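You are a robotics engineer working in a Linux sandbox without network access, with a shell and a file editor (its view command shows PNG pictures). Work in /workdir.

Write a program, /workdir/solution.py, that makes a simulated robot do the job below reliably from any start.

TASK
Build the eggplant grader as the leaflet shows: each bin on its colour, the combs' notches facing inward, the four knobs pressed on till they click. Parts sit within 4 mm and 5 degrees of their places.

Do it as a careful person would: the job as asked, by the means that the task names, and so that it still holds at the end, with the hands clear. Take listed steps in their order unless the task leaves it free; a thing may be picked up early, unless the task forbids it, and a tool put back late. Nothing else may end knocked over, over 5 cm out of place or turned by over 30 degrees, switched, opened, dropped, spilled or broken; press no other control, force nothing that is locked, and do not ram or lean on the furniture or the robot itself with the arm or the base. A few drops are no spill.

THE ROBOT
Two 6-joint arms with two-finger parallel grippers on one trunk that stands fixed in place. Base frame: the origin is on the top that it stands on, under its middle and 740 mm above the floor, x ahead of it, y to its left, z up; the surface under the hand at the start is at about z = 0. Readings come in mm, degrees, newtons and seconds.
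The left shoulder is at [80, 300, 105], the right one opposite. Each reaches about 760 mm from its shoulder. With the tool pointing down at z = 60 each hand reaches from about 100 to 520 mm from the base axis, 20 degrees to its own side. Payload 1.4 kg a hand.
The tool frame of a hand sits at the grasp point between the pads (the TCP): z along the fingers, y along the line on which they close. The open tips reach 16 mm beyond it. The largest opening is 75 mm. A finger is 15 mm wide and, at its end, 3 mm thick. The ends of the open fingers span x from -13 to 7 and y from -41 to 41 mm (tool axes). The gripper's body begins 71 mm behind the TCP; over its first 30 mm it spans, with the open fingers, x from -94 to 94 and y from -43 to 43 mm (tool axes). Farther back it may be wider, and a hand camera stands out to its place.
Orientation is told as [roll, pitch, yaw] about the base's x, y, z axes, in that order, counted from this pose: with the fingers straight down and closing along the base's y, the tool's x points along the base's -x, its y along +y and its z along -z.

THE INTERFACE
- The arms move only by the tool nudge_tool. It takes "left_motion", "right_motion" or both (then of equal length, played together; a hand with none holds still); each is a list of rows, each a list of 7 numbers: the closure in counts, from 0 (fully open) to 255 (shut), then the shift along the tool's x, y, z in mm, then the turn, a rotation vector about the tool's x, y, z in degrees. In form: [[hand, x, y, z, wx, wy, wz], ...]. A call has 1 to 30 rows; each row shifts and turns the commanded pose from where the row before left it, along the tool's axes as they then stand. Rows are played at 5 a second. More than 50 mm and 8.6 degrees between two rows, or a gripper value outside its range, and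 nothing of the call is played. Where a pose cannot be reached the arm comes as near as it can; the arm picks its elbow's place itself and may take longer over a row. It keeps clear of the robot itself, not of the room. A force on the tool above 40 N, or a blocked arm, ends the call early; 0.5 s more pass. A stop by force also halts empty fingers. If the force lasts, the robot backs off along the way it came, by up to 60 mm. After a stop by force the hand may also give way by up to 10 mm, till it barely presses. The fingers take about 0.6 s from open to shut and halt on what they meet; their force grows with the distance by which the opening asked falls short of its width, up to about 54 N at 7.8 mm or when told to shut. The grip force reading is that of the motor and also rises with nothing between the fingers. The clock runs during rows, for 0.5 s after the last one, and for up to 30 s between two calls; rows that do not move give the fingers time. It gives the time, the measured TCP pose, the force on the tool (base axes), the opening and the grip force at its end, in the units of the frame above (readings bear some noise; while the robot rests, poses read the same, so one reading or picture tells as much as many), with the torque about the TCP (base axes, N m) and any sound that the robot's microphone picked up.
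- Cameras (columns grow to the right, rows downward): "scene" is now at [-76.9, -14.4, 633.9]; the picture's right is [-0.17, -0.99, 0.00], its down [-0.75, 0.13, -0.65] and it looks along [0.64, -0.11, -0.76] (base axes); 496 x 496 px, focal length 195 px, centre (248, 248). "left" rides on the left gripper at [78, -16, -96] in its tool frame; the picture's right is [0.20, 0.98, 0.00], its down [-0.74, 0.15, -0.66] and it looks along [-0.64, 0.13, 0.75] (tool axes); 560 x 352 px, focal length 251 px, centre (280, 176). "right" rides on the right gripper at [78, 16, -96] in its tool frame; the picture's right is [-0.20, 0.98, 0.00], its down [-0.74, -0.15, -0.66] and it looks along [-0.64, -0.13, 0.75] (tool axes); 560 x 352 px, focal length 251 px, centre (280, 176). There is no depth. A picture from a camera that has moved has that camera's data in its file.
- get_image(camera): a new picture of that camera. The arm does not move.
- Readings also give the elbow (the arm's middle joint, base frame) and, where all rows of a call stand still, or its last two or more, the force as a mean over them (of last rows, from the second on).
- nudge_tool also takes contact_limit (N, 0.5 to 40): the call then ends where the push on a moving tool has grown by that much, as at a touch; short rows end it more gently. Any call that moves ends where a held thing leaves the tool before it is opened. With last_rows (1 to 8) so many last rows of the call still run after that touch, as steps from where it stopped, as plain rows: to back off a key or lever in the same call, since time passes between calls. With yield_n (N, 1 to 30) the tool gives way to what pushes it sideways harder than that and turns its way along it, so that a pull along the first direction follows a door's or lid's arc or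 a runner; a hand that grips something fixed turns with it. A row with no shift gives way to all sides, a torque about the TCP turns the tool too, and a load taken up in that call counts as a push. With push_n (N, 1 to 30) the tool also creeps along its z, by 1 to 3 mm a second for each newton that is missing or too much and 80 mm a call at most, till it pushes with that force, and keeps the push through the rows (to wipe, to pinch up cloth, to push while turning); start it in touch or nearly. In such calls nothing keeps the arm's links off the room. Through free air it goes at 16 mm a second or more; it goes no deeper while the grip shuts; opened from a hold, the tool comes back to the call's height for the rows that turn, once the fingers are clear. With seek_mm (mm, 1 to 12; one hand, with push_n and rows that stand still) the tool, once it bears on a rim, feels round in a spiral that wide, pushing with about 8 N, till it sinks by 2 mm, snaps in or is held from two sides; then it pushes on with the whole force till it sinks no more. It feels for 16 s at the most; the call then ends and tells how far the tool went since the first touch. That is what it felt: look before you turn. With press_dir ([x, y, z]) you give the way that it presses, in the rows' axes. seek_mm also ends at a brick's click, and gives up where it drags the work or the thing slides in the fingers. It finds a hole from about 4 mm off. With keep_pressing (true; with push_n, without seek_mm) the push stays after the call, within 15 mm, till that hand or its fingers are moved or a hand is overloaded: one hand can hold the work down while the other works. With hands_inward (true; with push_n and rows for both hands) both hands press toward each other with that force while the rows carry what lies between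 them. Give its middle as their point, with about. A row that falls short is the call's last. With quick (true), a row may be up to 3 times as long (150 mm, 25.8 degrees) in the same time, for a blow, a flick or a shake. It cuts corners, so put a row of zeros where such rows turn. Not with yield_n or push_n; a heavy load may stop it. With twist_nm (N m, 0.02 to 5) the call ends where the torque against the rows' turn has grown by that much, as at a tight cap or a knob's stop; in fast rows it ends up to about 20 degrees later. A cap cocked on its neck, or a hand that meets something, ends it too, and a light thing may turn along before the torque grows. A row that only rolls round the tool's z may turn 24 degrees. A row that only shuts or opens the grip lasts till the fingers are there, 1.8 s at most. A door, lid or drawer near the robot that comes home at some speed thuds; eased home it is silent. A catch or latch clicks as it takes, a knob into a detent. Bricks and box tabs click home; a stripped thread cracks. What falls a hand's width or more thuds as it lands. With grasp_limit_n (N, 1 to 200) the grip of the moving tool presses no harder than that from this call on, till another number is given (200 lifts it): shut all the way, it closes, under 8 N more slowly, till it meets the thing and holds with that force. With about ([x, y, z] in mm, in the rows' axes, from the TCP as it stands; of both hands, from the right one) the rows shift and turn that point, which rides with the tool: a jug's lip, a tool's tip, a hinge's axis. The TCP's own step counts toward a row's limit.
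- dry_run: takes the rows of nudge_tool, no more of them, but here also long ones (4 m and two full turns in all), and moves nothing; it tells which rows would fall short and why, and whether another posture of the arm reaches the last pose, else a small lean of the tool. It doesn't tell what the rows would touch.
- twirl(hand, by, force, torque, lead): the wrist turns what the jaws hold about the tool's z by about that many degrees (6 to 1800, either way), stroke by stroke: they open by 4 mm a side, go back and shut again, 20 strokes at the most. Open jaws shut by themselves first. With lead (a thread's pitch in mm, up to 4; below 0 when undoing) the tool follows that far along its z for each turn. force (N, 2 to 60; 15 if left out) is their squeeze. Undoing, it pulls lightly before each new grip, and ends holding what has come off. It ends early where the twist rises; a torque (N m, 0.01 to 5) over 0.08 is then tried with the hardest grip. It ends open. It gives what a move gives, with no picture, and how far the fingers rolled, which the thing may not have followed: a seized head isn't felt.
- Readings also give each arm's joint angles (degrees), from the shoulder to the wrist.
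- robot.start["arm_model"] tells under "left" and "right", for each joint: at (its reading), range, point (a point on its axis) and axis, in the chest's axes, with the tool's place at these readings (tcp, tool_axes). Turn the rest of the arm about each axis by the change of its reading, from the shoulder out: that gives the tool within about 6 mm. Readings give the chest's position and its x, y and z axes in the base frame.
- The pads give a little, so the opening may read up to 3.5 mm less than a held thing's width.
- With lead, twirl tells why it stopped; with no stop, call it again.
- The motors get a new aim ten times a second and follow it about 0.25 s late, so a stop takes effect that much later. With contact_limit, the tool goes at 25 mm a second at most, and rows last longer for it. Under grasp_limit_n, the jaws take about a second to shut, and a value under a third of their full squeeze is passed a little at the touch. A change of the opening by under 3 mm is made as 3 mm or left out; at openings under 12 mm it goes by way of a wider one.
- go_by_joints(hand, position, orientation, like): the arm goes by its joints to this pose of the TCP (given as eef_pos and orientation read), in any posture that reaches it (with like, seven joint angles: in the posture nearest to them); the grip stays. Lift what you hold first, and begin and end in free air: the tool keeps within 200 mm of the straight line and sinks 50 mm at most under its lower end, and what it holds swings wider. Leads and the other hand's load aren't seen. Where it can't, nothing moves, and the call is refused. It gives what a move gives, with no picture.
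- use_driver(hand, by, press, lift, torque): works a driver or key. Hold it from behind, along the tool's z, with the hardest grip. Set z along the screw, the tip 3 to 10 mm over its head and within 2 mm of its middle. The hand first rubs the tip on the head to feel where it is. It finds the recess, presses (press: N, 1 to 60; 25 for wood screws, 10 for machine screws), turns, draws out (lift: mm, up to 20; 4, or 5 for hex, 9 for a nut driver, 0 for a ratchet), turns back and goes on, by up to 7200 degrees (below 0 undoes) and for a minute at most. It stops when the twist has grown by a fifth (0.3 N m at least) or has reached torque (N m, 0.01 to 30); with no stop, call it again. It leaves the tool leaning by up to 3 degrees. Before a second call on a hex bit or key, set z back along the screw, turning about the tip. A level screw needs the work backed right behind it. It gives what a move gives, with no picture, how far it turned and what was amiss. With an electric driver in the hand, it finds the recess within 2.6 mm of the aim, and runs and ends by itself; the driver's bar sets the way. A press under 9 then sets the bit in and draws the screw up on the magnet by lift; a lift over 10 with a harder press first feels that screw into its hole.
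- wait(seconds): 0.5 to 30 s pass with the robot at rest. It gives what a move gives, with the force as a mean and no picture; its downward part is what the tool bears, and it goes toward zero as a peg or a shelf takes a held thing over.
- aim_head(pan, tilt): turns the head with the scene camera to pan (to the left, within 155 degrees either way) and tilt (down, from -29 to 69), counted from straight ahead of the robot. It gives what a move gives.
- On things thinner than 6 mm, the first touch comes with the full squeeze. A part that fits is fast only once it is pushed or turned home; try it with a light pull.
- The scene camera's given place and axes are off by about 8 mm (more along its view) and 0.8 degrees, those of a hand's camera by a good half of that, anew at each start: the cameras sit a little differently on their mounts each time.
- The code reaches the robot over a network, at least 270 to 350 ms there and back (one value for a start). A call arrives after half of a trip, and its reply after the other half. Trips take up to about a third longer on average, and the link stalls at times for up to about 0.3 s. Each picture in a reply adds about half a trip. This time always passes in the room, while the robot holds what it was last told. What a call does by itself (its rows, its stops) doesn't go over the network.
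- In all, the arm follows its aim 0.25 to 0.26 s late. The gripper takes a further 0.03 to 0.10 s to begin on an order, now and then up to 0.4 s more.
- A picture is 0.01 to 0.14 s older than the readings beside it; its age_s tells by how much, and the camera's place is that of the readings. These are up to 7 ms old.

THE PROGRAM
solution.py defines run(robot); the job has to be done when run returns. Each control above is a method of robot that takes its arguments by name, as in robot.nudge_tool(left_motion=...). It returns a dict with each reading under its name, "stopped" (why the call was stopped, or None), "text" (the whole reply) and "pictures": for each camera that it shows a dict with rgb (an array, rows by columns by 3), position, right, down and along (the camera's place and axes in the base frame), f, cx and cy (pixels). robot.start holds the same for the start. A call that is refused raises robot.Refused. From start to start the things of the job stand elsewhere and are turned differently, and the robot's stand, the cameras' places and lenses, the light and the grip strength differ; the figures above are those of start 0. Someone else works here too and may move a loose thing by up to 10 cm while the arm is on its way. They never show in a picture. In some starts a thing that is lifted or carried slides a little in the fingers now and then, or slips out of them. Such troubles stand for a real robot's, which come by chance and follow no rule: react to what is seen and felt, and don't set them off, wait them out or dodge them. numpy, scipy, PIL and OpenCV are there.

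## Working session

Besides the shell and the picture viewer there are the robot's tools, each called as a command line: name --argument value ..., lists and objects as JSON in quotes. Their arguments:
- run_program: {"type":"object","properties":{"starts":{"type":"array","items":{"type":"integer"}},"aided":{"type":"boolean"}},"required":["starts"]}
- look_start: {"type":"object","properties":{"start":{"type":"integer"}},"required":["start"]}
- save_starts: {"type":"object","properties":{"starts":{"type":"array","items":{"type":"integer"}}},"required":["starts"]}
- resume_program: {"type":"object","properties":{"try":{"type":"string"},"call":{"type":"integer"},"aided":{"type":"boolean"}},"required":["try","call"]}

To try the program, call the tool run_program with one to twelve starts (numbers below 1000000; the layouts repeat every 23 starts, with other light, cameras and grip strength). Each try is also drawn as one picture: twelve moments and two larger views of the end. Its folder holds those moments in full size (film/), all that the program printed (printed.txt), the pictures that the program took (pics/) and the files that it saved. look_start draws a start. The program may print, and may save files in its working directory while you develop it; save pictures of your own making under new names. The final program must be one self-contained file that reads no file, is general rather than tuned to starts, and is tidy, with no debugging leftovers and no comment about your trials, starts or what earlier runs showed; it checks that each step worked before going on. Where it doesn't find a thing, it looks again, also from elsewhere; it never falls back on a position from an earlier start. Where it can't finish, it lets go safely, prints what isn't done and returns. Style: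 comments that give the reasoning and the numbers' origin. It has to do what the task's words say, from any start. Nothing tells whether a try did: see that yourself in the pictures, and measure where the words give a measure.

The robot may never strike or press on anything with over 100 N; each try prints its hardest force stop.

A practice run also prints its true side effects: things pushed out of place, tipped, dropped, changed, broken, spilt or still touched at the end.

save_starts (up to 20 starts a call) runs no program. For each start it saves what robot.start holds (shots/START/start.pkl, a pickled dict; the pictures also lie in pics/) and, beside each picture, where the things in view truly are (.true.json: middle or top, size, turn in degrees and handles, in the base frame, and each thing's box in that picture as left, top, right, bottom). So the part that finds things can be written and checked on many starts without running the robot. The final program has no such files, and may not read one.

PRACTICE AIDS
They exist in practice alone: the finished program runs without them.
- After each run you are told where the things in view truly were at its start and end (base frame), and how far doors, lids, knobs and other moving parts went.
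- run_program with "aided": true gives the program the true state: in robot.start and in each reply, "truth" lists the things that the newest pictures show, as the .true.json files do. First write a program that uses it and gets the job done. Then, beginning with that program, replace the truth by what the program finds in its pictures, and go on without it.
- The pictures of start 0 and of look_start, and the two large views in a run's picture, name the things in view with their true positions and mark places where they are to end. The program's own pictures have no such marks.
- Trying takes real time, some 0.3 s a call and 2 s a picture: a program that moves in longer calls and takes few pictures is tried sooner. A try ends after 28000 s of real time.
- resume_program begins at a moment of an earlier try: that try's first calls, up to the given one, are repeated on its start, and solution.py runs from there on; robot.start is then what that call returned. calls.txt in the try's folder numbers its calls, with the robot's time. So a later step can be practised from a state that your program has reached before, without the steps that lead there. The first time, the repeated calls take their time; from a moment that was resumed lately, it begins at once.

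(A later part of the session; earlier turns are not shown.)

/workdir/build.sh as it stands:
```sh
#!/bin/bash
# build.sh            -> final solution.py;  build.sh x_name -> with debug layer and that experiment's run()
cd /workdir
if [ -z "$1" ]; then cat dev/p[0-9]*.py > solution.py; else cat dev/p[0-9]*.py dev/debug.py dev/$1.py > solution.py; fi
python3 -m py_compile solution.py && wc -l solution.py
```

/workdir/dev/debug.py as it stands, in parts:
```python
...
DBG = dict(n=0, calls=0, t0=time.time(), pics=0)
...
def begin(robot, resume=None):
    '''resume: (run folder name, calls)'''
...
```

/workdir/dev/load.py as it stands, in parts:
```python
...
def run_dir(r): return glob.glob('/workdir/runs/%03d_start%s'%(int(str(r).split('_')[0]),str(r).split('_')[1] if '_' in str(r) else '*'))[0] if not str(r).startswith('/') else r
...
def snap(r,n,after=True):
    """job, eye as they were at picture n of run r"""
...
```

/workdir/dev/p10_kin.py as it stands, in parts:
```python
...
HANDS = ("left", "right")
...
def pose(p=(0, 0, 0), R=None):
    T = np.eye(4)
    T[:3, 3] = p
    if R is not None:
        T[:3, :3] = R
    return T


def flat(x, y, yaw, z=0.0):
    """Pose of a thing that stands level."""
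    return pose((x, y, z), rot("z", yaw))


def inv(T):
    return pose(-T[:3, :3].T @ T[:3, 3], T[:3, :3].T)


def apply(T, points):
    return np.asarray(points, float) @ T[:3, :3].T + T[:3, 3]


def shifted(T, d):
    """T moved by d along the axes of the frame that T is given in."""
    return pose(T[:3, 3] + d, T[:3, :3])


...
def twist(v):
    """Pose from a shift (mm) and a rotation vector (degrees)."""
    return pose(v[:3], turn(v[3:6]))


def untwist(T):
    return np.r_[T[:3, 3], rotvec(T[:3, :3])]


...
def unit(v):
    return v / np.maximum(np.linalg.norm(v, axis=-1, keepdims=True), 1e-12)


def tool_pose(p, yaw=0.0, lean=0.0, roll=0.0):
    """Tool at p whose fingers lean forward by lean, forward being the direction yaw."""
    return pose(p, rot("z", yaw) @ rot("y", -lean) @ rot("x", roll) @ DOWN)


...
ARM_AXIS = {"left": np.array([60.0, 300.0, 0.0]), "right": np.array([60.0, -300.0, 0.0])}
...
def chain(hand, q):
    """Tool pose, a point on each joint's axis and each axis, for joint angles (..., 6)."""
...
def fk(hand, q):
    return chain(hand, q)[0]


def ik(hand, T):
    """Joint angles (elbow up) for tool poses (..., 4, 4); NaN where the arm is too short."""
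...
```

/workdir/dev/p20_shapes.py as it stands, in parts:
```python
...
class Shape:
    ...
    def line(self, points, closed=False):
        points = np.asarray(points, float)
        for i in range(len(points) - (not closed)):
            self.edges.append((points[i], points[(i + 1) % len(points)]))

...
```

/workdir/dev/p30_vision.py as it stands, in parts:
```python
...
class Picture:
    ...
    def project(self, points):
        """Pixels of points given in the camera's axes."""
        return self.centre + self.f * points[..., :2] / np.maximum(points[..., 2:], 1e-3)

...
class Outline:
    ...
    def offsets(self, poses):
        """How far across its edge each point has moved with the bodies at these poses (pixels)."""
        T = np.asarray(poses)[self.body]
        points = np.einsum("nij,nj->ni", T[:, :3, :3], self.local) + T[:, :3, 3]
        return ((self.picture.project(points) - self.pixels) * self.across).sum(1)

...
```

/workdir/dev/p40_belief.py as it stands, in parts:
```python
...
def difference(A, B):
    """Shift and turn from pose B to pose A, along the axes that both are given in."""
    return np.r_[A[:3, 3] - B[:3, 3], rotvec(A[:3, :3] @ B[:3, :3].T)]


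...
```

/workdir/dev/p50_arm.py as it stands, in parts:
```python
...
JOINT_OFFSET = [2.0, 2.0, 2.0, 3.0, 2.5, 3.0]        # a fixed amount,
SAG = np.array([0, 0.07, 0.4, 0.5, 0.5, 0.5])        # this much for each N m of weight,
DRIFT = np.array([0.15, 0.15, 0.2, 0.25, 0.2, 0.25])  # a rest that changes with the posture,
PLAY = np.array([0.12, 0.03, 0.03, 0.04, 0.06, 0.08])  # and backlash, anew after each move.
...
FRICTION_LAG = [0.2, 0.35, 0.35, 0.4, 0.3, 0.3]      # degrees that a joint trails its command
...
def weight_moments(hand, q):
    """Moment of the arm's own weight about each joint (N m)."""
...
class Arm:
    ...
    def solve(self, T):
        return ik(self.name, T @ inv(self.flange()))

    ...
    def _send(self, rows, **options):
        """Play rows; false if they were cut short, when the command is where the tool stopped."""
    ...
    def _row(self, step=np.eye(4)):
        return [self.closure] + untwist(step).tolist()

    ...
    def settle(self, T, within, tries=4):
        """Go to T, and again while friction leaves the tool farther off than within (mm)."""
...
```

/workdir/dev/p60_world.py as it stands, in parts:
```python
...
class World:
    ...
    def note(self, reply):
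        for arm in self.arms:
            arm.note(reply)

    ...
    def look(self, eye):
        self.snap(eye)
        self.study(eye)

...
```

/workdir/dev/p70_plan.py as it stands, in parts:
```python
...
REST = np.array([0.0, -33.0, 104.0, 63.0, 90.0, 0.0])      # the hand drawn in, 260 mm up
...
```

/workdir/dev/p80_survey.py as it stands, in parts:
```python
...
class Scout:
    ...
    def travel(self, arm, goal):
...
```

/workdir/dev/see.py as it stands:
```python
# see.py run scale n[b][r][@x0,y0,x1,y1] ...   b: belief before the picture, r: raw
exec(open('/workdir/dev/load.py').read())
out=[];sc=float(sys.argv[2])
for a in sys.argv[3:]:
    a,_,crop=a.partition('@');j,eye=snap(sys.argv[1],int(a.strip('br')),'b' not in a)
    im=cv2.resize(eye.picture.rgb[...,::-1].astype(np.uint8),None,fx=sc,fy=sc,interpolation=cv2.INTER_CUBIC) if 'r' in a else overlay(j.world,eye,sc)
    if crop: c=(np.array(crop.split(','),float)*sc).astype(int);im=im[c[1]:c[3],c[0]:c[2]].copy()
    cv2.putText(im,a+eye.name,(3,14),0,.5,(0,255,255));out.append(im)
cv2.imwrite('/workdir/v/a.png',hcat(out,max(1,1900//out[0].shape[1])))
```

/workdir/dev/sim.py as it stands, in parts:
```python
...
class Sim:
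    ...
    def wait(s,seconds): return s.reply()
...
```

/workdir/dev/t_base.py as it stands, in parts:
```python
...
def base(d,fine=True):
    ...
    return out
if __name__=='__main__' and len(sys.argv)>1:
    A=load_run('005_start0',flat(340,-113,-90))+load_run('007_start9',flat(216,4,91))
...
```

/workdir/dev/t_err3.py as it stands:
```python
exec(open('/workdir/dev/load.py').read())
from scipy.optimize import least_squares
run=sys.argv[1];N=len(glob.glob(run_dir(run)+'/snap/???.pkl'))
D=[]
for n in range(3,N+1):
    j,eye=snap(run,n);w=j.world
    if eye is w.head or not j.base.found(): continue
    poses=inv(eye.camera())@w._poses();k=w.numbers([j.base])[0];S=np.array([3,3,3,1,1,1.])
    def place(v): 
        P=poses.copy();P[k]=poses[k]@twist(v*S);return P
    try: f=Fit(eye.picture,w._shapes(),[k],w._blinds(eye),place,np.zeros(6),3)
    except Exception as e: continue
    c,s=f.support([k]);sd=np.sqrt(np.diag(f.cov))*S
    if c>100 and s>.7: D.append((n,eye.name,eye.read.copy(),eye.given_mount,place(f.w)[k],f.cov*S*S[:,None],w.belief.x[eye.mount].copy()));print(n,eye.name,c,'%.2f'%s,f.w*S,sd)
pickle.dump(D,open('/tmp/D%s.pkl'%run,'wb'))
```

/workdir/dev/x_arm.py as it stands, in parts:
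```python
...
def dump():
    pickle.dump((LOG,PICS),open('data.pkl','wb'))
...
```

```bash
cd /workdir; grep -c . runs/012_start0/log.txt; grep -E "MISS|no spot|CALL" runs/012_start0/log.txt | cut -c1-200| head; sed -i 's/range(3,N+1)/range(1,N+1)/' dev/t_err3.py; python3 dev/t_err3.py 12 | cut -c1-120
```

```text
126
1 right 624 0.74 [ 0.04 -0.03  0.06  0.08  0.04 -0.02] [0.1  0.1  0.15 0.08 0.07 0.05]
2 right 572 0.88 [ 0.05  0.03  0.26  0.19  0.01 -0.  ] [0.06 0.05 0.18 0.13 0.05 0.02]
3 right 527 0.86 [ 0.01  0.    0.15  0.02 -0.07 -0.01] [0.05 0.11 0.22 0.12 0.13 0.05]
4 right 487 0.78 [-0.14 -0.02 -0.32 -0.25 -0.09  0.06] [0.13 0.08 0.19 0.17 0.08 0.05]
5 right 495 0.90 [ 0.02 -0.01  0.05  0.    0.05  0.02] [0.07 0.1  0.19 0.08 0.11 0.04]
6 right 673 0.79 [-0.   -0.01 -0.09 -0.16 -0.07  0.06] [0.09 0.05 0.13 0.13 0.07 0.03]
7 right 499 0.85 [-0.06 -0.33  0.26 -0.1   0.03 -0.02] [0.05 0.13 0.11 0.08 0.05 0.04]
8 right 565 0.85 [-0.1   0.08 -0.3  -0.11  0.12  0.05] [0.09 0.11 0.19 0.11 0.1  0.06]
9 right 454 0.85 [ 0.01 -0.17  0.17  0.02 -0.1  -0.08] [0.07 0.15 0.09 0.05 0.05 0.06]
10 right 490 0.88 [ 0.05  0.13  0.05 -0.21  0.04  0.09] [0.08 0.15 0.13 0.11 0.06 0.06]
11 right 501 0.87 [ 0.02 -0.09  0.07 -0.11  0.03  0.04] [0.07 0.09 0.16 0.11 0.1  0.04]
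12 right 534 0.86 [ 0.06 -0.    0.07 -0.15 -0.05 -0.04] [0.19 0.13 0.24 0.11 0.08 0.04]
13 right 505 0.78 [ 0.04 -0.14  0.03 -0.16 -0.01  0.06] [0.21 0.08 0.12 0.06 0.04 0.03]
14 right 621 0.90 [-0.07 -0.07  0.21 -0.12  0.06  0.02] [0.08 0.07 0.18 0.12 0.09 0.04]
15 right 340 0.76 [-2.57 -0.52  1.57 -0.01  0.35  0.05] [0.07 0.2  0.11 0.05 0.07 0.06]
16 right 307 0.76 [-2.98 -0.97  1.85  0.01  0.4   0.14] [0.08 0.23 0.12 0.05 0.08 0.07]
17 right 303 0.76 [-2.56 -0.92  1.65  0.03  0.42  0.09] [0.08 0.23 0.13 0.05 0.08 0.07]
18 right 305 0.74 [-2.41 -0.89  1.64  0.01  0.5   0.13] [0.08 0.23 0.13 0.05 0.08 0.07]
19 right 304 0.76 [-3.   -1.11  1.26  0.03  0.35  0.12] [0.08 0.23 0.12 0.05 0.08 0.07]
20 right 301 0.77 [-2.37 -0.58  1.03 -0.01  0.42  0.06] [0.08 0.23 0.12 0.05 0.08 0.07]
21 right 302 0.77 [-1.7  -1.88 -2.26 -0.29 -0.09  0.18] [0.08 0.23 0.12 0.05 0.07 0.07]
22 right 303 0.76 [-2.76 -1.02  0.94 -0.    0.45  0.14] [0.08 0.23 0.13 0.05 0.08 0.07]
23 right 303 0.77 [-2.74 -0.88  1.5   0.02  0.46  0.16] [0.08 0.23 0.13 0.05 0.08 0.07]
24 right 304 0.75 [-2.24 -0.78  1.83  0.02  0.43  0.04] [0.08 0.23 0.13 0.05 0.08 0.07]
25 right 344 0.77 [-2.9  -0.54  1.89  0.02  0.43  0.1 ] [0.07 0.2  0.11 0.05 0.07 0.06]
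26 right 641 0.82 [-0.56 -1.51  0.95 -0.29  0.53 -0.34] [0.2  0.27 0.17 0.05 0.07 0.06]
27 right 597 0.79 [-1.24 -2.15  1.15 -0.28  0.52 -0.18] [0.31 0.34 0.18 0.06 0.07 0.08]
28 right 597 0.78 [-1.29 -1.56  0.95 -0.24  0.53 -0.27] [0.32 0.34 0.18 0.06 0.07 0.09]
29 right 596 0.79 [-1.71 -1.05  0.57 -0.25  0.59 -0.27] [0.32 0.34 0.18 0.05 0.07 0.08]
30 right 596 0.79 [-1.44 -1.6   0.62 -0.23  0.56 -0.22] [0.32 0.34 0.17 0.05 0.07 0.09]
31 right 593 0.78 [-1.54 -1.93  0.03 -0.26  0.48 -0.27] [0.33 0.35 0.18 0.05 0.07 0.09]
32 right 592 0.77 [-0.24 -1.98 -2.27 -0.37 -0.22 -0.42] [0.34 0.35 0.18 0.05 0.07 0.09]
33 right 594 0.77 [-1.38 -1.97  0.05 -0.25  0.3  -0.28] [0.34 0.35 0.18 0.06 0.07 0.09]
34 right 595 0.77 [-1.15 -2.14  1.21 -0.24  0.45 -0.24] [0.33 0.35 0.18 0.06 0.07 0.09]
35 right 595 0.77 [-1.31 -1.54  1.04 -0.17  0.53 -0.23] [0.32 0.34 0.18 0.06 0.07 0.09]
36 right 645 0.82 [-0.93 -1.67  1.36 -0.18  0.53 -0.28] [0.2  0.27 0.17 0.05 0.07 0.06]
37 right 444 0.82 [ 0.22 -1.53 -1.49 -0.36  0.17 -0.08] [0.24 0.08 0.35 0.16 0.08 0.06]
38 right 439 0.78 [-0.31 -1.91 -1.53 -0.27  0.18 -0.1 ] [0.24 0.07 0.33 0.17 0.07 0.06]
39 right 432 0.77 [-0.04 -1.84 -1.47 -0.37  0.25 -0.06] [0.24 0.07 0.32 0.17 0.07 0.05]
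40 right 430 0.75 [-0.37 -1.88 -1.59 -0.38  0.2  -0.05] [0.25 0.07 0.32 0.17 0.06 0.05]
41 right 432 0.75 [-0.45 -1.94 -1.81 -0.45  0.18  0.02] [0.27 0.07 0.34 0.17 0.07 0.06]
46 right 425 0.75 [-0.08 -2.09 -1.49 -0.43  0.13  0.07] [0.28 0.08 0.36 0.17 0.08 0.06]
47 right 436 0.76 [-0.62 -2.05 -1.71 -0.23  0.11 -0.06] [0.24 0.08 0.34 0.17 0.07 0.06]
48 right 438 0.83 [-0.59 -1.98 -1.63 -0.35  0.11  0.08] [0.24 0.09 0.35 0.16 0.09 0.06]
49 left 408 0.75 [-0.33  0.6   1.1   0.83  0.06  0.05] [0.14 0.22 0.4  0.18 0.15 0.06]
50 left 444 0.85 [ 0.    0.05 -0.12 -0.06  0.08 -0.01] [0.06 0.13 0.14 0.08 0.08 0.04]
52 left 421 0.84 [-0.01 -0.11  0.08 -0.07  0.09 -0.03] [0.09 0.18 0.21 0.11 0.08 0.04]
53 left 605 0.86 [-0.09  0.01  0.16  0.08  0.18  0.04] [0.06 0.07 0.14 0.11 0.08 0.03]
54 left 591 0.81 [-0.14 -0.19  0.08 -0.15  0.04 -0.01] [0.17 0.21 0.23 0.08 0.07 0.04]
55 left 458 0.88 [-0.35 -0.12  0.49 -0.03  0.33  0.08] [0.14 0.11 0.26 0.12 0.11 0.05]
56 left 481 0.81 [-0.06 -0.01 -0.11 -0.09  0.05  0.09] [0.08 0.18 0.14 0.07 0.07 0.06]
57 left 686 0.77 [ 0.01  0.01 -0.01  0.02  0.08  0.02] [0.06 0.08 0.11 0.1  0.06 0.04]
58 left 335 0.81 [ 0.12  0.96 -0.23 -0.27 -0.11 -0.28] [0.17 0.58 0.26 0.16 0.1  0.14]
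59 left 624 0.79 [ 0.02  0.   -0.06 -0.03 -0.13 -0.1 ] [0.06 0.1  0.13 0.09 0.09 0.05]
60 left 386 0.87 [-0.27 -0.44  1.05 -0.43 -0.22 -0.11] [0.13 0.19 0.37 0.16 0.16 0.05]
61 left 400 0.77 [ 0.2  -0.05 -0.31 -0.04 -0.03 -0.11] [0.15 0.29 0.4  0.17 0.18 0.12]
62 left 549 0.76 [ 0.05 -0.04 -0.01  0.02  0.14 -0.05] [0.08 0.1  0.21 0.14 0.1  0.05]
63 left 340 0.76 [ 0.54 -0.3   2.16 -0.08 -0.52 -0.02] [0.12 0.46 0.3  0.06 0.11 0.04]
64 left 319 0.73 [ 0.09 -1.16  3.06 -0.11 -0.56 -0.07] [0.12 0.5  0.35 0.06 0.12 0.05]
65 left 322 0.73 [ 0.52 -1.17  2.77 -0.12 -0.6  -0.07] [0.12 0.48 0.33 0.06 0.12 0.05]
66 left 319 0.73 [ 0.62 -0.7   2.57 -0.07 -0.68 -0.07] [0.12 0.49 0.35 0.06 0.12 0.05]
67 left 319 0.74 [ 0.25 -1.08  2.26 -0.12 -0.59 -0.14] [0.12 0.49 0.34 0.06 0.12 0.05]
68 left 319 0.74 [ 0.37 -0.8   1.81 -0.11 -0.58 -0.02] [0.12 0.49 0.34 0.06 0.12 0.05]
69 left 318 0.73 [ 0.17 -0.93  1.45 -0.13 -0.72 -0.09] [0.12 0.5  0.34 0.06 0.12 0.05]
70 left 320 0.74 [ 0.08 -0.45  0.64 -0.21 -0.64  0.03] [0.12 0.5  0.34 0.06 0.12 0.04]
71 left 317 0.74 [ 0.26 -1.32  2.01 -0.17 -0.72 -0.07] [0.13 0.5  0.35 0.06 0.12 0.05]
72 left 320 0.74 [-0.1  -0.84  2.88 -0.2  -0.75 -0.02] [0.12 0.48 0.33 0.06 0.12 0.05]
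73 left 321 0.70 [ 0.21 -0.89  2.33 -0.12 -0.49  0.02] [0.13 0.51 0.35 0.06 0.13 0.05]
74 left 336 0.74 [-0.17  0.47  2.82 -0.01 -0.46  0.14] [0.12 0.5  0.34 0.07 0.12 0.05]
77 left 408 0.71 [ 5.81 -2.03 -1.58 -0.52 -0.06  0.26] [0.25 0.11 0.15 0.13 0.04 0.04]
```

```bash
cd /workdir; cat > dev/t_err4.py <<'E'
exec(open('/workdir/dev/load.py').read())
from scipy.optimize import least_squares
D11=pickle.load(open('/tmp/D11.pkl','rb'));D12=pickle.load(open('/tmp/D12.pkl','rb'))
D=[d for d in D11 if d[0] in (6,7,8,12,13,14,24,26)]+[d for d in D12 if d[0]<=15 or d[0] in (26,37) or 49<=d[0]<=63]
M=[weight_moments(d[1],d[2]) for d in D]
mount={h:[d[6] for d in D if d[1]==h][-1] for h in HANDS}
for name,kw in [('plain',{}),('base fixed',dict(b=[.3,.3,.3])),('foot',dict(foot=5)),('links',dict(foot=0,link=3)),('skew',dict(skew=1)),('cam',dict(cam=5)),('scale',dict(scale=.02)),('cyc',dict(cyc=.5)),('foot+skew',dict(foot=5,skew=1))]:
    g=lambda k,d=1e-4:kw.get(k) or d
    per=np.r_[JOINT_OFFSET,0.5*SAG+.02,[g('cam',1)]*3,[g('cam',1)*.2]*3,[g('foot')]*3,[g('skew')]*2,[g('link')]*2,[g('scale')]*6,[g('cyc')]*12]
    sig=np.r_[g('b',[15,15,5]),per,per];n=len(per)
    def res(x,raw=False):
        B=flat(340+x[0],-113+x[1],-90+x[2]);out=[]
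        for d,m in zip(D,M):
            v=x[3+n*HANDS.index(d[1]):][:n];a=np.radians(d[2])
            q=d[2]+v[:6]+(SAG+v[6:12])*m+v[25:31]*(d[2]-REST)+v[31:37]*np.sin(a)+v[37:43]*np.cos(a)
            T,P,A=chain(d[1],q);T=shifted(T,unit(P[2]-P[1])*v[23]+unit(P[3]-P[2])*v[24])
            F=pose(ARM_AXIS[d[1]]);T=F@twist(np.r_[v[18:23],0])@inv(F)@T
            C=T@d[3]@twist(mount[d[1]]+v[12:18])
            # residual in base axes at the base
            r=untwist(inv(d[4])@inv(C)@B)
            W=inv(B)[:3,:3];J=np.r_[(np.radians(np.cross(A,B[:3,3]-P))@W.T).T,(A@W.T).T]
            S=J@np.diag(DRIFT**2+PLAY**2)@J.T+d[5]*4+np.diag([.1]*3+[.05]*3)**2
            out.append(np.linalg.solve(J,r) if raw else np.linalg.solve(np.linalg.cholesky(S),r))
        return np.array(out) if raw else np.r_[np.ravel(out),x/sig]
    s=least_squares(res,np.zeros(len(sig)),x_scale=sig,max_nfev=6);sd=np.sqrt(np.diag(np.linalg.inv(s.jac.T@s.jac)))
    print(name,'chi2 %.0f/%d'%(2*s.cost,6*len(D)),'base',s.x[:3],sd[:3],'joint res',np.median(np.abs(res(s.x,True)),0)*1.48)
    for k in range(2): print('   ',s.x[3+n*k:][:n][per>1e-3])
E
time python3 dev/t_err4.py
```

```text
plain chi2 205/234 base [-5.26  9.69  2.76] [0.36 0.54 0.07] joint res [0.26 0.31 0.53 0.44 0.41 0.24]
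    [ 3.18 -0.82 -0.32  4.51  1.35 -1.43 -0.   -0.02 -0.02 -0.37 -0.08 -0.    0.57 -1.41  0.13 -0.16  0.05 -0.02]
    [ 2.29 -0.08 -0.87 -0.39  1.31  2.13 -0.   -0.06 -0.1  -0.22 -0.67 -0.    0.22  1.09  0.12  0.02  0.08  0.06]
base fixed chi2 639/234 base [-2.26  2.23  2.01] [0.23 0.26 0.06] joint res [0.26 0.52 1.04 0.77 0.41 0.45]
    [ 3.1   0.99 -3.08  5.    1.52 -0.88  0.   -0.11  0.13 -0.29 -0.25 -0.    0.66 -3.83  2.22 -0.06  0.09  0.01]
    [ 0.96 -0.33 -0.27 -0.63  1.14  1.6   0.   -0.05 -0.13 -0.15 -0.71  0.    0.28  1.47 -1.48 -0.09  0.02 -0.  ]
foot chi2 181/234 base [-5.92  7.51  2.29] [3.59 4.37 0.59] joint res [0.28 0.27 0.38 0.36 0.43 0.23]
    [ 2.6  -1.01 -1.09  5.55  1.31 -1.55 -0.   -0.01 -0.06 -0.34 -0.16  0.    0.49 -0.65 -0.72 -0.16  0.07  0.    3.66 -0.14 -6.05]
    [ 1.93 -0.14 -1.2   0.17  1.35  2.22  0.   -0.06 -0.14 -0.26 -0.68  0.    0.15  1.32 -0.14  0.02  0.08  0.07 -1.89 -0.27 -2.81]
links chi2 187/234 base [-5.13  9.64  2.73] [0.41 0.63 0.08] joint res [0.21 0.27 0.44 0.32 0.41 0.22]
    [ 3.19 -1.75 -0.06  4.69  1.36 -1.38 -0.    0.05 -0.03 -0.26 -0.09 -0.    0.54 -1.19 -0.14 -0.14  0.07  0.01 -1.92  2.47]
    [ 2.28 -0.55 -0.68 -0.19  1.32  2.14 -0.   -0.02 -0.12 -0.16 -0.7  -0.    0.2   1.21  0.06  0.02  0.09  0.08 -0.84  1.37]
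skew chi2 100/234 base [-8.44  9.72  2.62] [0.48 0.7  0.09] joint res [0.17 0.26 0.3  0.3  0.14 0.14]
    [ 3.04 -0.31 -0.03  4.41  1.6  -1.56 -0.   -0.01 -0.04 -0.26  0.32  0.    0.55 -1.47  0.45 -0.23  0.02 -0.05 -0.4  -0.7 ]
    [ 2.23  0.22 -0.53 -0.46  0.94  2.34 -0.   -0.02 -0.12 -0.06  0.18  0.    0.23  0.94  0.75  0.03  0.19  0.16  0.06 -1.07]
cam chi2 200/234 base [-5.29  9.48  2.74] [0.38 0.58 0.07] joint res [0.26 0.32 0.5  0.44 0.42 0.21]
    [ 3.17 -0.8  -0.43  4.57  1.37 -1.3  -0.   -0.02 -0.01 -0.35 -0.09 -0.    0.37 -1.72  0.31 -0.19  0.13 -0.11]
    [ 2.27 -0.1  -0.8  -0.43  1.32  1.95 -0.   -0.06 -0.11 -0.23 -0.68 -0.    0.62  1.25 -0.04  0.02 -0.03  0.2 ]
scale chi2 168/234 base [-5.18 10.05  2.78] [0.39 0.61 0.08] joint res [0.25 0.3  0.36 0.39 0.37 0.27]
    [ 3.43 -0.97 -0.56  4.39  1.35 -1.42  0.    0.01  0.06  0.12 -0.04 -0.    0.53 -1.35  0.01 -0.14  0.07  0.    0.   -0.    0.    0.01  0.   -0.  ]
    [ 2.31 -0.1  -0.86 -0.41  1.33  2.09 -0.   -0.03 -0.12 -0.08  0.01 -0.    0.17  1.11  0.21  0.03  0.09  0.08  0.   -0.    0.01  0.01  0.01 -0.  ]
cyc chi2 164/234 base [-5.25 10.19  2.79] [0.39 0.61 0.08] joint res [0.23 0.33 0.37 0.42 0.3  0.23]
    [ 2.94 -1.5  -0.6   3.98  1.49 -1.42 -0.   -0.    0.05  0.03 -0.04  0.    0.55 -1.37  0.05 -0.13  0.07 -0.   -0.1  -0.02  0.07  0.66 -0.18 -0.03  0.4   0.49 -0.06 -0.35 -0.11 -0.04]
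    [ 2.2  -0.59 -0.84 -0.54  0.7   2.16  0.   -0.03 -0.11 -0.12 -0.08 -0.    0.16  1.09  0.21  0.04  0.1   0.09  0.1  -0.14 -0.14  0.26  0.73 -0.1   0.18  0.44 -0.27 -0.22 -0.52 -0.09]
foot+skew chi2 72/234 base [-9.54  7.41  2.14] [3.62 4.39 0.6 ] joint res [0.13 0.21 0.24 0.22 0.15 0.15]
    [ 2.43 -0.62 -0.88  5.53  1.61 -1.73  0.   -0.   -0.09 -0.24  0.18  0.    0.48 -0.62 -0.46 -0.23  0.04 -0.02  3.62  0.28 -6.55 -0.26 -0.7 ]
    [ 1.86  0.14 -0.81 -0.    0.91  2.47  0.   -0.02 -0.16 -0.1   0.11 -0.    0.17  1.12  0.57  0.04  0.19  0.17 -2.33 -0.97 -2.22 -0.08 -1.06]
real	0m43.193s
user	0m47.694s
sys	0m0.108s
```

```bash
cd /workdir; cat > dev/t_stiff.py <<'E'
exec(open('/workdir/dev/load.py').read())
rec=[r for r in pickle.load(open('runs/012_start0/rec.pkl','rb')) if r[0]=='press']
D={d[0]:d for d in pickle.load(open('/tmp/D12.pkl','rb'))}
for _,n,hand,h,cmd,read,F,M in rec:
    T,P,A=chain(hand,read);tau=(np.cross(T[:3,3]-P,F)/1000*A).sum(1)+A@M
    s=''
    if n in D:
        d=D[n];Tt=inv(d[4])@inv(d[3]@twist(d[6]));Tr=fk(hand,d[2])
        if h==10 and (n-1 not in D or last!=0): G=Tr@inv(Tt)
        s=difference(G@Tt,Tr)
    last=h
    print(n,hand[0],h,'F',F.round(1),'tau',tau.round(1),'dq',(read-cmd),s)
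E
python3 dev/t_stiff.py | cut -c1-200
```

```text
Traceback (most recent call last):
  File "/workdir/dev/t_stiff.py", line 9, in <module>
    if h==10 and (n-1 not in D or last!=0): G=Tr@inv(Tt)
                                  ^^^^
NameError: name 'last' is not defined. Did you mean: 'cast'?
```

```bash
cd /workdir; sed -i 's/^for _,n,hand/last=1\nfor _,n,hand/' dev/t_stiff.py; python3 dev/t_stiff.py | cut -c1-200
```

```text
15 r 10 F [-1.1  0.6 -0.5] tau [ 0.3  0.1  0.2  0.  -0.2  0.1] dq [-0.45 -0.43  0.33 -0.06 -0.13 -0.11] [ 0.  0.  0. -0.  0.  0.]
16 r 0 F [ 0.4 -0.9 -0.4] tau [-0.1  0.1  0.3  0.2  0.1 -0. ] dq [-0.38 -0.5   0.34 -0.05 -0.05 -0.15] [ 0.35 -0.01 -0.14 -0.04  0.   -0.09]
17 r -4 F [-0.5 -0.7  4.4] tau [ 0.  -0.7 -0.7  0.2 -0.1  0. ] dq [-0.27 -0.92 -0.    0.73  0.01 -0.02] [ 0.33  0.24  0.15 -0.05  0.02 -0.04]
18 r -8 F [-0.3 -1.4  8.9] tau [-0.1 -1.5 -1.5  0.4  0.1  0. ] dq [-0.32 -1.35 -0.64  1.8   0.07  0.  ] [ 0.27  0.55  0.13 -0.14  0.   -0.08]
19 r -14 F [-0.8 -2.  14.5] tau [-0.1 -2.3 -2.5  0.6 -0.   0. ] dq [-0.23 -2.04 -1.58  3.41  0.08  0.04] [ 0.52 -0.1   0.55  0.01  0.03 -0.07]
20 r -20 F [-1.5 -2.  23.1] tau [ 0.  -3.8 -4.3  0.8 -0.1  0. ] dq [-0.15 -2.73 -2.5   5.    0.13 -0.06] [-0.04  0.35  0.66 -0.05 -0.02 -0.02]
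21 r -28 F [-0.8 -2.7 28.5] tau [-0.1 -4.7 -5.3  1.  -0.  -0. ] dq [-0.16 -3.43 -3.47  7.17  0.16 -0.2 ] [ 1.19  1.31  2.96  0.47 -0.3  -0.14]
22 r -20 F [ 0.  -3.3 21.4] tau [-0.3 -3.5 -3.8  0.8  0.1 -0.1] dq [ 0.   -2.8  -2.4   4.9   0.18 -0.18] [ 0.4   0.24  0.78 -0.08 -0.01 -0.1 ]
23 r -8 F [-0.3 -2.3  7.7] tau [-0.2 -1.2 -1.   0.6  0.1 -0.1] dq [-0.08 -1.39 -0.59  1.68  0.21 -0.28] [ 0.25  0.29  0.29 -0.09  0.02 -0.11]
24 r 0 F [-0.7 -1.6  0.1] tau [-0.   0.1  0.5  0.4  0.  -0. ] dq [-0.18 -0.34  0.92 -0.13  0.19 -0.16] [ 0.22  0.41 -0.07 -0.06 -0.01  0.01]
25 r 10 F [ 0.9 -0.7 -0.4] tau [-0.2  0.1  0.1  0.   0.2 -0.1] dq [ 0.   -0.04  0.71 -0.26  0.32  0.23] [-0.   -0.15 -0.24 -0.07  0.02 -0.05]
26 r 10 F [0.4 1.1 0.1] tau [-0.  -0.1 -0.4 -0.3 -0.   0. ] dq [-0.03 -0.23  0.04  0.12  0.25  0.21] [ 0. -0. -0. -0. -0.  0.]
27 r 0 F [0.  0.4 1.2] tau [ 0.  -0.4 -0.5 -0.2 -0.   0. ] dq [-0.08 -0.06 -0.3   0.43  0.47 -0.17] [ 0.93 -0.09 -0.01  0.03 -0.   -0.16]
28 r -4 F [-1.1 -1.6  6.4] tau [ 0.1 -1.5 -1.3 -0.1 -0.1  0. ] dq [ 0.03 -0.56 -0.66  1.21  0.47 -0.17] [ 0.27 -0.43  0.31  0.02  0.04 -0.07]
29 r -8 F [-1.2 -2.7 10. ] tau [ 0.1 -2.3 -1.9 -0.  -0.1  0. ] dq [-0.07 -1.05 -1.25  2.27  0.44 -0.16] [-0.23 -0.86  0.59 -0.04  0.03 -0.07]
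30 r -14 F [-1.5 -5.7 16.9] tau [-0.1 -3.8 -3.   0.1  0.  -0. ] dq [-0.07 -2.12 -1.82  3.65  0.35 -0.21] [ 0.39 -0.41  0.64 -0.01  0.06 -0.12]
31 r -20 F [-3.9 -8.8 22.4] tau [ 0.1 -4.9 -3.4  0.5 -0.1  0.1] dq [-0.03 -3.18 -2.28  4.88  0.2  -0.16] [ 0.64 -0.73  1.25  0.07  0.05 -0.06]
32 r -28 F [ -5.2 -12.6  30.8] tau [ 0.1 -6.7 -4.5  0.7 -0.1  0.1] dq [-0.04 -4.5  -2.58  6.3   0.2  -0.15] [ 0.48 -0.11  4.21  0.78 -0.02  0.09]
33 r -20 F [-3.8 -9.7 22.5] tau [ 0.1 -4.9 -3.2  0.6 -0.1  0. ] dq [-0.1  -3.74 -1.51  4.02  0.15 -0.23] [ 0.68 -0.66  1.51  0.26  0.1  -0.06]
34 r -8 F [-1.  -6.1  7.6] tau [-0.3 -1.5 -0.3  0.7  0.2 -0.1] dq [-0.08 -1.84  0.4   1.27  0.   -0.21] [ 0.87 -0.26  0.16  0.1   0.09 -0.09]
35 r 0 F [ 1.  -1.2 -0.3] tau [-0.4  0.1  0.3  0.2  0.2 -0.1] dq [-0.17 -0.49  1.18 -0.79 -0.03 -0.28] [ 0.34 -0.34  0.43  0.01  0.13 -0.11]
36 r 10 F [-0.5 -0.2 -0.9] tau [ 0.1  0.3  0.4  0.2 -0.1  0. ] dq [-0.28  0.29  0.59 -0.47 -0.05 -0.26] [ 0.26 -0.17 -0.08 -0.01  0.12 -0.06]
37 r 10 F [-0.2  0.3 -0.6] tau [ 0.2  0.3  0.2  0.  -0.   0. ] dq [-0.1  -0.9   0.76 -0.36  0.37 -0.24] [ 0. -0.  0.  0.  0. -0.]
38 r 0 F [0.  0.5 1.3] tau [ 0.2 -0.6 -0.4 -0.1 -0.   0. ] dq [-0.25 -1.12  0.67 -0.26  0.26 -0.31] [ 0.39 -0.38 -0.18 -0.    0.09  0.01]
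39 r -4 F [ 0.1 -0.2 -0.3] tau [-0.1  0.2  0.1  0.   0.  -0. ] dq [-0.28 -0.91  0.49 -0.22  0.19 -0.34] [ 0.35 -0.11 -0.04 -0.07 -0.01 -0.02]
40 r -8 F [-2.1 -0.6  1.9] tau [ 0.3 -0.7  0.   0.4 -0.1  0.1] dq [-0.31 -0.87 -0.    0.35  0.01 -0.38] [ 0.41 -0.48  0.15 -0.03 -0.02 -0.03]
41 r -14 F [ 0.5 -0.1  4.9] tau [-0.2 -2.3 -1.5 -0.2  0.  -0. ] dq [-0.25 -1.23 -0.66  1.27  0.17 -0.35] [ 0.51 -0.75  0.58 -0.01 -0.09 -0.1 ]
42 r -20 F [ 0.1 -0.1  7.6] tau [-0.  -3.6 -2.2 -0.3  0.  -0. ] dq [-0.19 -1.97 -0.59  1.58  0.16 -0.32] 
43 r -28 F [0.2 0.4 9.6] tau [ 0.1 -4.5 -2.8 -0.4 -0.1 -0. ] dq [-0.23 -2.81 -0.88  2.34  0.12 -0.31] 
44 r -36 F [-4.3 -2.   9.7] tau [ 0.2 -4.2 -1.5  0.7 -0.1  0.1] dq [-0.24 -3.99 -0.42  2.38  0.07 -0.24] 
45 r -20 F [-3.8 -1.6  3.4] tau [ 0.3 -1.2  0.2  0.9 -0.1  0.1] dq [-0.25 -2.4   0.78  0.42  0.04 -0.24] 
46 r -8 F [-3.2 -1.4 -0.3] tau [ 0.1  0.4  1.   0.8 -0.   0.1] dq [-0.3  -1.74  1.21 -0.75 -0.09 -0.41] [ 0.61 -0.53  0.24  0.08 -0.04 -0.15]
47 r 0 F [-2.7 -0.3 -1. ] tau [ 0.5  0.7  1.   0.6 -0.2  0.1] dq [-0.25 -1.41  1.43 -0.9  -0.02 -0.38] [ 0.59 -0.83 -0.08  0.07  0.15 -0.03]
48 r 10 F [-0.6 -0.5  0. ] tau [-0.1  0.1  0.2  0.2  0.   0. ] dq [-0.2  -1.02  1.35 -0.82  0.07 -0.4 ] [ 0.62 -1.24  0.14  0.06  0.03 -0.17]
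63 l 10 F [0.1 0.3 0.5] tau [ 0.1 -0.1 -0.   0.1  0.  -0. ] dq [-0.05 -0.02 -0.77  0.69  0.31 -0.3 ] [ 0.  0. -0. -0.  0.  0.]
64 l 0 F [-0.5  0.   0.6] tau [-0.2 -0.1 -0.1  0.1  0.1 -0. ] dq [-0.15  0.1  -1.08  0.99  0.4  -0.11] [ 1.24 -1.55 -0.42  0.02 -0.03  0.06]
65 l -4 F [-1.   0.2  3.8] tau [-0.3 -1.1 -0.8  0.1  0.2 -0. ] dq [-0.2  -0.02 -1.56  1.6   0.33 -0.21] [ 1.35 -1.19 -0.05  0.06 -0.04  0.05]
66 l -8 F [-0.5 -1.   7. ] tau [-0.3 -2.2 -1.9 -0.2  0.1 -0. ] dq [-0.19 -0.38 -2.07  2.45  0.23 -0.32] [ 0.87 -1.08  0.41  0.13  0.01  0.05]
67 l -14 F [ 0.3 -0.8 12.1] tau [ 0.1 -3.8 -3.2 -0.3 -0.  -0. ] dq [-0.18 -1.1  -2.64  3.59  0.23 -0.33] [ 1.1  -1.66  0.38  0.03 -0.03  0.12]
68 l -20 F [ 0.   0.2 13.7] tau [-0.  -4.2 -3.2 -0.   0.   0. ] dq [-0.19 -1.77 -3.21  4.7   0.26 -0.33] [ 1.07 -1.15  0.74  0.04 -0.04 -0.01]
69 l -28 F [-0.5  1.1 20. ] tau [-0.1 -6.  -4.4  0.1  0.   0. ] dq [-0.21 -2.87 -3.72  6.    0.23 -0.37] [ 1.05 -1.59  1.2   0.16 -0.05  0.07]
70 l -36 F [-0.8  3.5 23.9] tau [ 0.1 -7.  -4.6  0.6 -0.1  0. ] dq [-0.21 -4.51 -3.6   6.63  0.2  -0.39] [ 0.78 -1.25  1.18  0.08 -0.11 -0.08]
71 l -20 F [-0.6  2.7 13. ] tau [ 0.  -3.8 -2.3  0.5 -0.   0. ] dq [-0.25 -2.67 -2.09  3.54  0.29 -0.4 ] [ 1.48 -1.43  0.23  0.17 -0.08  0.03]
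72 l -8 F [-0.6  2.6  5.4] tau [ 0.1 -1.5 -0.5  0.5 -0.1  0. ] dq [-0.17 -1.3  -0.78  1.38  0.22 -0.25] [ 1.07 -1.7  -0.55  0.19 -0.11 -0.01]
73 l 0 F [0.4 1.6 0.1] tau [ 0.3  0.1  0.5  0.4 -0.1  0. ] dq [-0.23 -0.57 -0.1   0.21  0.14 -0.16] [ 1.2  -1.01 -0.25 -0.05 -0.05 -0.05]
74 l 10 F [ 0.2  0.  -0.1] tau [ 0. -0. -0. -0. -0.  0.] dq [-0.12  0.51 -0.22  0.23  0.2  -0.17] [-0.3  -0.39 -0.47 -0.07  0.06 -0.17]
75 l 10 F [-2.2  2.1 -1. ] tau [ 0.4  0.7  1.1  0.8 -0.2 -0.1] dq [-0.28 -0.04 -0.48  0.52 -0.44 -0.44] 
76 l 0 F [-0.1 -0.5  0.4] tau [-0.3 -0.2 -0.2 -0.   0.1 -0. ] dq [-0.3   0.05 -1.06  0.95 -0.58 -0.48] 
77 l -4 F [ 0.  -0.1  0.2] tau [-0.1 -0.1 -0.1 -0.   0.   0. ] dq [-0.29  0.1  -1.    1.12 -0.56 -0.45] [-11.57 -20.15  11.77  -3.84   3.27  -0.87]
78 l -8 F [ 0.4 -0.4  3.2] tau [-0.1 -1.6 -1.1 -0.3  0.   0. ] dq [-0.32 -0.1  -1.3   1.59 -0.58 -0.49] 
79 l -14 F [-0.1 -0.3  5.5] tau [-0.2 -2.7 -1.7 -0.3  0.1 -0. ] dq [-0.36 -0.58 -1.75  2.26 -0.46 -0.55] 
80 l -20 F [ 0.3 -0.1  7.6] tau [ 0.  -3.8 -2.4 -0.5  0.1  0. ] dq [-0.34 -1.11 -2.04  2.85 -0.44 -0.58] 
81 l -28 F [-0.9  1.2  9.4] tau [ 0.3 -4.5 -2.5 -0.2  0.   0. ] dq [-0.25 -2.01 -2.04  3.35 -0.19 -0.6 ] 
82 l -36 F [-1.5  1.2 12.3] tau [ 0.1 -5.9 -3.3 -0.3  0.2 -0. ] dq [-0.15 -3.13 -1.67  3.44  0.5  -0.74] 
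83 l -20 F [-3.   1.2  3.7] tau [-0.3 -1.6 -0.3  0.5  0.2 -0.1] dq [-0.09 -1.8  -0.29  1.28  0.65 -0.66] 
84 l -8 F [0.6 0.4 1.9] tau [ 0.3 -1.  -0.7 -0.2 -0.   0. ] dq [-0.11 -0.73  0.22  0.25  0.46 -0.7 ] 
85 l 0 F [-1.   1.2 -0.9] tau [ 0.3  0.5  0.7  0.4 -0.1 -0.1] dq [-0.15 -0.44  0.8  -0.42  0.3  -0.57] 
86 l 10 F [-0.8  0.9 -0.2] tau [ 0.2  0.2  0.4  0.3 -0.  -0. ] dq [-0.13 -0.26  0.56 -0.26 -0.04 -0.51] 
```

```bash
cd /workdir
cat > dev/x_dither.py <<'E'
def play(arm, qs):
    rows = []
    for q in qs:
        start, arm.command = arm.command, fk(arm.name, q)
        rows.append(arm._row(inv(start) @ arm.command))
    arm._send(rows)
    return arm.read.copy()
def run(robot):
    job = begin(robot, ('011_start0', 61)); w, pl, sc = job.world, job.planner, job.scout
    rec = []; B = np.array(FRICTION_LAG); rng = np.random.default_rng(1)
    try:
        arm = w.arms[1]
        T0 = tool_pose(apply(job.base.pose(), (0, 0, 90)), 0, 15)
        sc.travel(arm, arm.solve(T0)); arm.settle(T0, 0.1, 2); w.look(arm)
        q0 = ik(arm.name, arm.command)
        def dither(q, amps, hold, signs):
            return [q + a * B * (-1) ** k * signs for k, a in enumerate(amps) for _ in range(hold)]
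        variants = {'none': lambda q, s: [q] * 3,
                    'h2': lambda q, s: dither(q, np.linspace(2.0, 0.6, 10), 2, s) + [q],
                    'h1': lambda q, s: dither(q, np.linspace(4.0, 1.0, 16), 1, s) + [q],
                    'h3': lambda q, s: dither(q, np.linspace(1.8, 0.7, 8), 3, s) + [q],
                    'h2big': lambda q, s: dither(q, np.linspace(3.0, 0.8, 14), 2, s) + [q]}
        for name, f in variants.items():
            for k in range(8):
                q = q0 + rng.normal(size=6) * 0.5
                read = play(arm, [q] + f(q, np.ones(6)))
                w.robot.wait(seconds=0.5); w.note(DBG['last']); 
                w.snap(arm); rec.append((name, DBG['n'], q, read, arm.read.copy()))
        # step response, to see how the joints follow small steps
        q = q0.copy()
        for sign in (1, -1, 1):
            for k in range(12):
                q = q + sign * 0.12
                rec.append(('steps', 0, q, play(arm, [q, q]), None))
    except Exception:
        print(traceback.format_exc()[-500:])
    pickle.dump(rec, open('rec.pkl', 'wb'))
E
./build.sh x_dither
```

```text
2408 solution.py
```

resume_program --try "011_start0" --call 61

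```text
start 0: the program ran to its end; ended at 504 s after 160 calls; force stops 0; side effects: none; picture: runs/013_start0/film.png
truly, at the start (base frame, mm): grader base middle [340.0, -113.0, 16.0], turned -90.0 degrees; size bin middle [221.0, -436.0, 20.0], turned 83.0 degrees; size bin middle [313.0, -337.0, 20.0], turned -99.0 degrees; size bin middle [372.0, -554.0, 20.0], turned -86.0 degrees; size bin middle [535.0, -525.0, 20.0], turned 28.0 degrees; tall comb middle [294.0, 179.0, 72.0], turned -82.0 degrees; keeper bar middle [291.0, 252.0, 7.0], turned -93.0 degrees; short comb middle [302.0, 125.0, 60.0], turned -82.0 degrees; keeper bar middle [228.0, 321.0, 7.0], turned 79.0 degrees; grading rod middle [522.0, 238.0, 18.0], turned 176.0 degrees; grading rod middle [553.0, 236.0, 18.0], turned 176.0 degrees; grading rod middle [584.0, 234.0, 18.0], turned 176.0 degrees; grading rod middle [615.0, 232.0, 18.0], turned 176.0 degrees; push knob middle [490.0, -319.0, 9.0], turned 126.0 degrees; push knob middle [240.0, -563.0, 9.0], turned 131.0 degrees; push knob middle [489.0, -131.0, 9.0], turned 65.0 degrees
truly, at the end (base frame, mm): grader base middle [340.0, -113.0, 16.0], turned -90.0 degrees; size bin middle [221.0, -436.0, 20.0], turned 83.0 degrees; size bin middle [313.0, -337.0, 20.0], turned -99.0 degrees; size bin middle [535.0, -525.0, 20.0], turned 28.0 degrees; tall comb middle [294.0, 179.0, 72.0], turned -82.0 degrees; keeper bar middle [291.0, 252.0, 7.0], turned -93.0 degrees; short comb middle [302.0, 125.0, 60.0], turned -82.0 degrees; keeper bar middle [228.0, 321.0, 7.0], turned 79.0 degrees; grading rod middle [522.0, 238.0, 18.0], turned 176.0 degrees; grading rod middle [553.0, 236.0, 18.0], turned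 176.0 degrees; grading rod middle [584.0, 234.0, 18.0], turned 176.0 degrees; grading rod middle [615.0, 232.0, 18.0], turned 176.0 degrees; push knob middle [490.0, -319.0, 9.0], turned 126.0 degrees; push knob middle [240.0, -563.0, 9.0], turned 131.0 degrees; push knob middle [489.0, -131.0, 9.0], turned 65.0 degrees; comb holder middle [298.0, 152.0, 11.0], turned -82.0 degrees
```

```bash
cd /workdir; python3 dev/t_err3.py 13 >/dev/null; cat > dev/t_dith.py <<'E'
exec(open('/workdir/dev/load.py').read())
R=sys.argv[1]
rec=pickle.load(open(run_dir(R)+'/rec.pkl','rb'));D={d[0]:d for d in pickle.load(open('/tmp/D%s.pkl'%R,'rb'))}
for name in dict.fromkeys(r[0] for r in rec):
    rs=[r for r in rec if r[0]==name]
    if name=='steps':
        for r in rs: print(r[3]-r[2])
        continue
    e=np.array([r[4]-r[2] for r in rs]);t=np.array([fk('right',r[4])[:3,3]-fk('right',r[2])[:3,3] for r in rs])
    G=None;v=[];vc=[]
    for r in rs:
        d=D[r[1]];Tt=inv(d[4])@inv(d[3]@twist(d[6]));G=fk('right',r[4])@inv(Tt) if G is None else G
        v.append((G@Tt-fk('right',r[4]))[:3,3]);vc.append((G@Tt-fk('right',r[2]))[:3,3])
    print(name,'mean',e.mean(0),'sd',e.std(0),'creep',np.std([r[4]-r[3] for r in rs],0),'\n   tip sd',t.std(0),'true-read sd',np.std(v,0),'true-cmd sd',np.std(vc,0))
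E
python3 dev/t_dith.py 13
```

```text
none mean [-0.09  0.07  0.27 -0.09 -0.04  0.03] sd [0.09 0.22 0.12 0.2  0.16 0.19] creep [0.02 0.04 0.05 0.06 0.02 0.04] 
   tip sd [0.89 0.58 1.17] true-read sd [0.31 0.64 0.08] true-cmd sd [0.9  1.1  1.22]
h2 mean [-0.16 -0.09  0.28 -0.14  0.05 -0.03] sd [0.06 0.07 0.09 0.13 0.06 0.11] creep [0.04 0.03 0.04 0.04 0.03 0.05] 
   tip sd [0.4  0.51 0.34] true-read sd [0.23 0.23 0.09] true-cmd sd [0.54 0.36 0.27]
h1 mean [-0.27 -0.    0.24 -0.22 -0.06 -0.19] sd [0.07 0.1  0.14 0.12 0.08 0.14] creep [0.06 0.03 0.03 0.03 0.05 0.06] 
   tip sd [0.53 0.26 0.6 ] true-read sd [0.24 0.3  0.08] true-cmd sd [0.6  0.23 0.59]
h3 mean [-0.28  0.12  0.04 -0.13 -0.05 -0.1 ] sd [0.05 0.13 0.23 0.14 0.07 0.1 ] creep [0.05 0.04 0.04 0.05 0.03 0.04] 
   tip sd [0.66 0.47 0.46] true-read sd [0.16 0.21 0.11] true-cmd sd [0.73 0.55 0.47]
h2big mean [-0.34  0.02  0.1  -0.11 -0.17 -0.16] sd [0.11 0.09 0.09 0.08 0.08 0.11] creep [0.07 0.04 0.05 0.06 0.05 0.05] 
   tip sd [0.47 0.49 0.78] true-read sd [0.22 0.19 0.13] true-cmd sd [0.53 0.52 0.82]
[-0.41  0.06  0.05 -0.18 -0.36 -0.34]
[-0.36 -0.06 -0.01 -0.25 -0.31 -0.47]
[-0.48  0.01 -0.06 -0.21 -0.29 -0.35]
[-0.51 -0.13 -0.17 -0.3  -0.39 -0.38]
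[-0.37 -0.07 -0.24 -0.12 -0.24 -0.37]
[-0.39 -0.21 -0.21 -0.22 -0.31 -0.38]
[-0.49 -0.02 -0.22 -0.08 -0.3  -0.58]
[-0.53 -0.18  0.04 -0.3  -0.43 -0.6 ]
[-0.46 -0.13  0.07 -0.34 -0.32 -0.19]
[-0.54 -0.01 -0.04  0.1  -0.29 -0.35]
[-0.32 -0.08 -0.16 -0.12 -0.11 -0.34]
[-0.42 -0.15  0.06 -0.3  -0.3  -0.41]
[-0.37  0.05  0.1  -0.05 -0.16 -0.34]
[-0.19  0.19  0.12 -0.15  0.06 -0.09]
[-0.28  0.28  0.17 -0.02 -0.14 -0.09]
[-0.14  0.39  0.3  -0.07  0.09  0.02]
[-0.14  0.57 -0.04  0.17  0.15  0.09]
[-0.11  0.4   0.13 -0.08  0.06  0.13]
[-0.18  0.49  0.27 -0.06  0.2   0.06]
[-0.23  0.28  0.21 -0.03  0.14  0.23]
[-0.25  0.38  0.21  0.08  0.2   0.19]
[-0.21  0.3   0.14  0.    0.16  0.06]
[-0.12  0.39 -0.02  0.07  0.27  0.1 ]
[-0.08  0.45 -0.12  0.22  0.19  0.21]
[-0.15  0.19  0.12 -0.2   0.14  0.13]
[-0.22  0.05  0.11 -0.32 -0.03  0.07]
[-0.36  0.    0.04 -0.07 -0.13 -0.11]
[-0.36 -0.17  0.03 -0.33 -0.19 -0.22]
[-0.39 -0.23  0.05 -0.43 -0.34 -0.32]
[-0.37  0.09 -0.2  -0.12 -0.23 -0.4 ]
[-0.43 -0.09 -0.07 -0.28 -0.3  -0.43]
[-0.27 -0.17  0.17 -0.45 -0.26 -0.43]
[-0.34 -0.1   0.12 -0.24 -0.22 -0.24]
[-0.36 -0.28  0.12 -0.4  -0.32 -0.26]
[-0.39 -0.08 -0.13 -0.12 -0.26 -0.41]
[-0.43 -0.2   0.   -0.27 -0.41 -0.53]
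```

```bash
cd /workdir; cat > dev/t_rib.py <<'E'
exec(open('/workdir/dev/load.py').read())
D={d[0]:d for d in pickle.load(open('/tmp/D12.pkl','rb'))}
def rect(n,xr,yr,z,s=8):
    j,eye=snap(12,n);p=eye.picture;T=D[n][4]
    X,Y=np.meshgrid(np.arange(*xr,1/s),np.arange(*yr,1/s)[::-1])
    px=p.project(apply(T,np.stack([X,Y,0*X+z],-1))).astype(np.float32)
    im=cv2.remap(p.rgb[...,::-1],px[...,0],px[...,1],cv2.INTER_CUBIC).clip(0,255).astype(np.uint8)
    for x in range(int(xr[0])//10*10+10,int(xr[1]),10): cv2.line(im,(int((x-xr[0])*s),0),(int((x-xr[0])*s),8),(255,255,255));cv2.putText(im,str(x),(int((x-xr[0])*s)-12,20),0,.35,(255,255,255))
    for y in range(int(yr[0])//5*5+5,int(yr[1]),5): v=int((yr[1]-y)*s);cv2.line(im,(0,v),(8,v),(255,255,255));cv2.putText(im,str(y),(10,v+4),0,.35,(255,255,255))
    cv2.putText(im,'%d eye %s'%(n,inv(T)[:3,3].round()),(40,im.shape[0]-6),0,.45,(0,255,255))
    return im
if __name__=='__main__':
    for n in D:
        if n<16 or n in(26,37) or 48<n<64: print(n,inv(D[n][4])[:3,3].round(),end=';')
E
python3 dev/t_rib.py; python3 dev/see.py 12 1.65 2r 7r 9r 15r
```

```text
1 [113.   4. 172.];2 [ 15. -77. 208.];3 [ 13. -13. 233.];4 [233. -21. 257.];5 [  -0. -122.  168.];6 [178. -42. 246.];7 [ -99. -167.  154.];8 [ 38. -47. 196.];9 [ -43. -233.  107.];10 [ 130. -170.  201.];11 [  95. -129.  235.];12 [ 226. -140.  285.];13 [ 339. -102.  158.];14 [ -78. -119.  315.];15 [  67. -260.  103.];26 [  23. -230.   67.];37 [24. 77. 91.];49 [-179.  144.  304.];50 [   3. -182.  182.];52 [-147. -189.  205.];53 [-105.  -49.  260.];54 [-201. -220.  250.];55 [-158. -133.  277.];56 [   7. -306.  233.];57 [-137.   86.  200.];58 [-107. -144.  136.];59 [  69. -206.  208.];60 [-184. -136.  259.];61 [-78.  99. 274.];62 [-29.  92. 277.];63 [-191. -236.  110.];
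```

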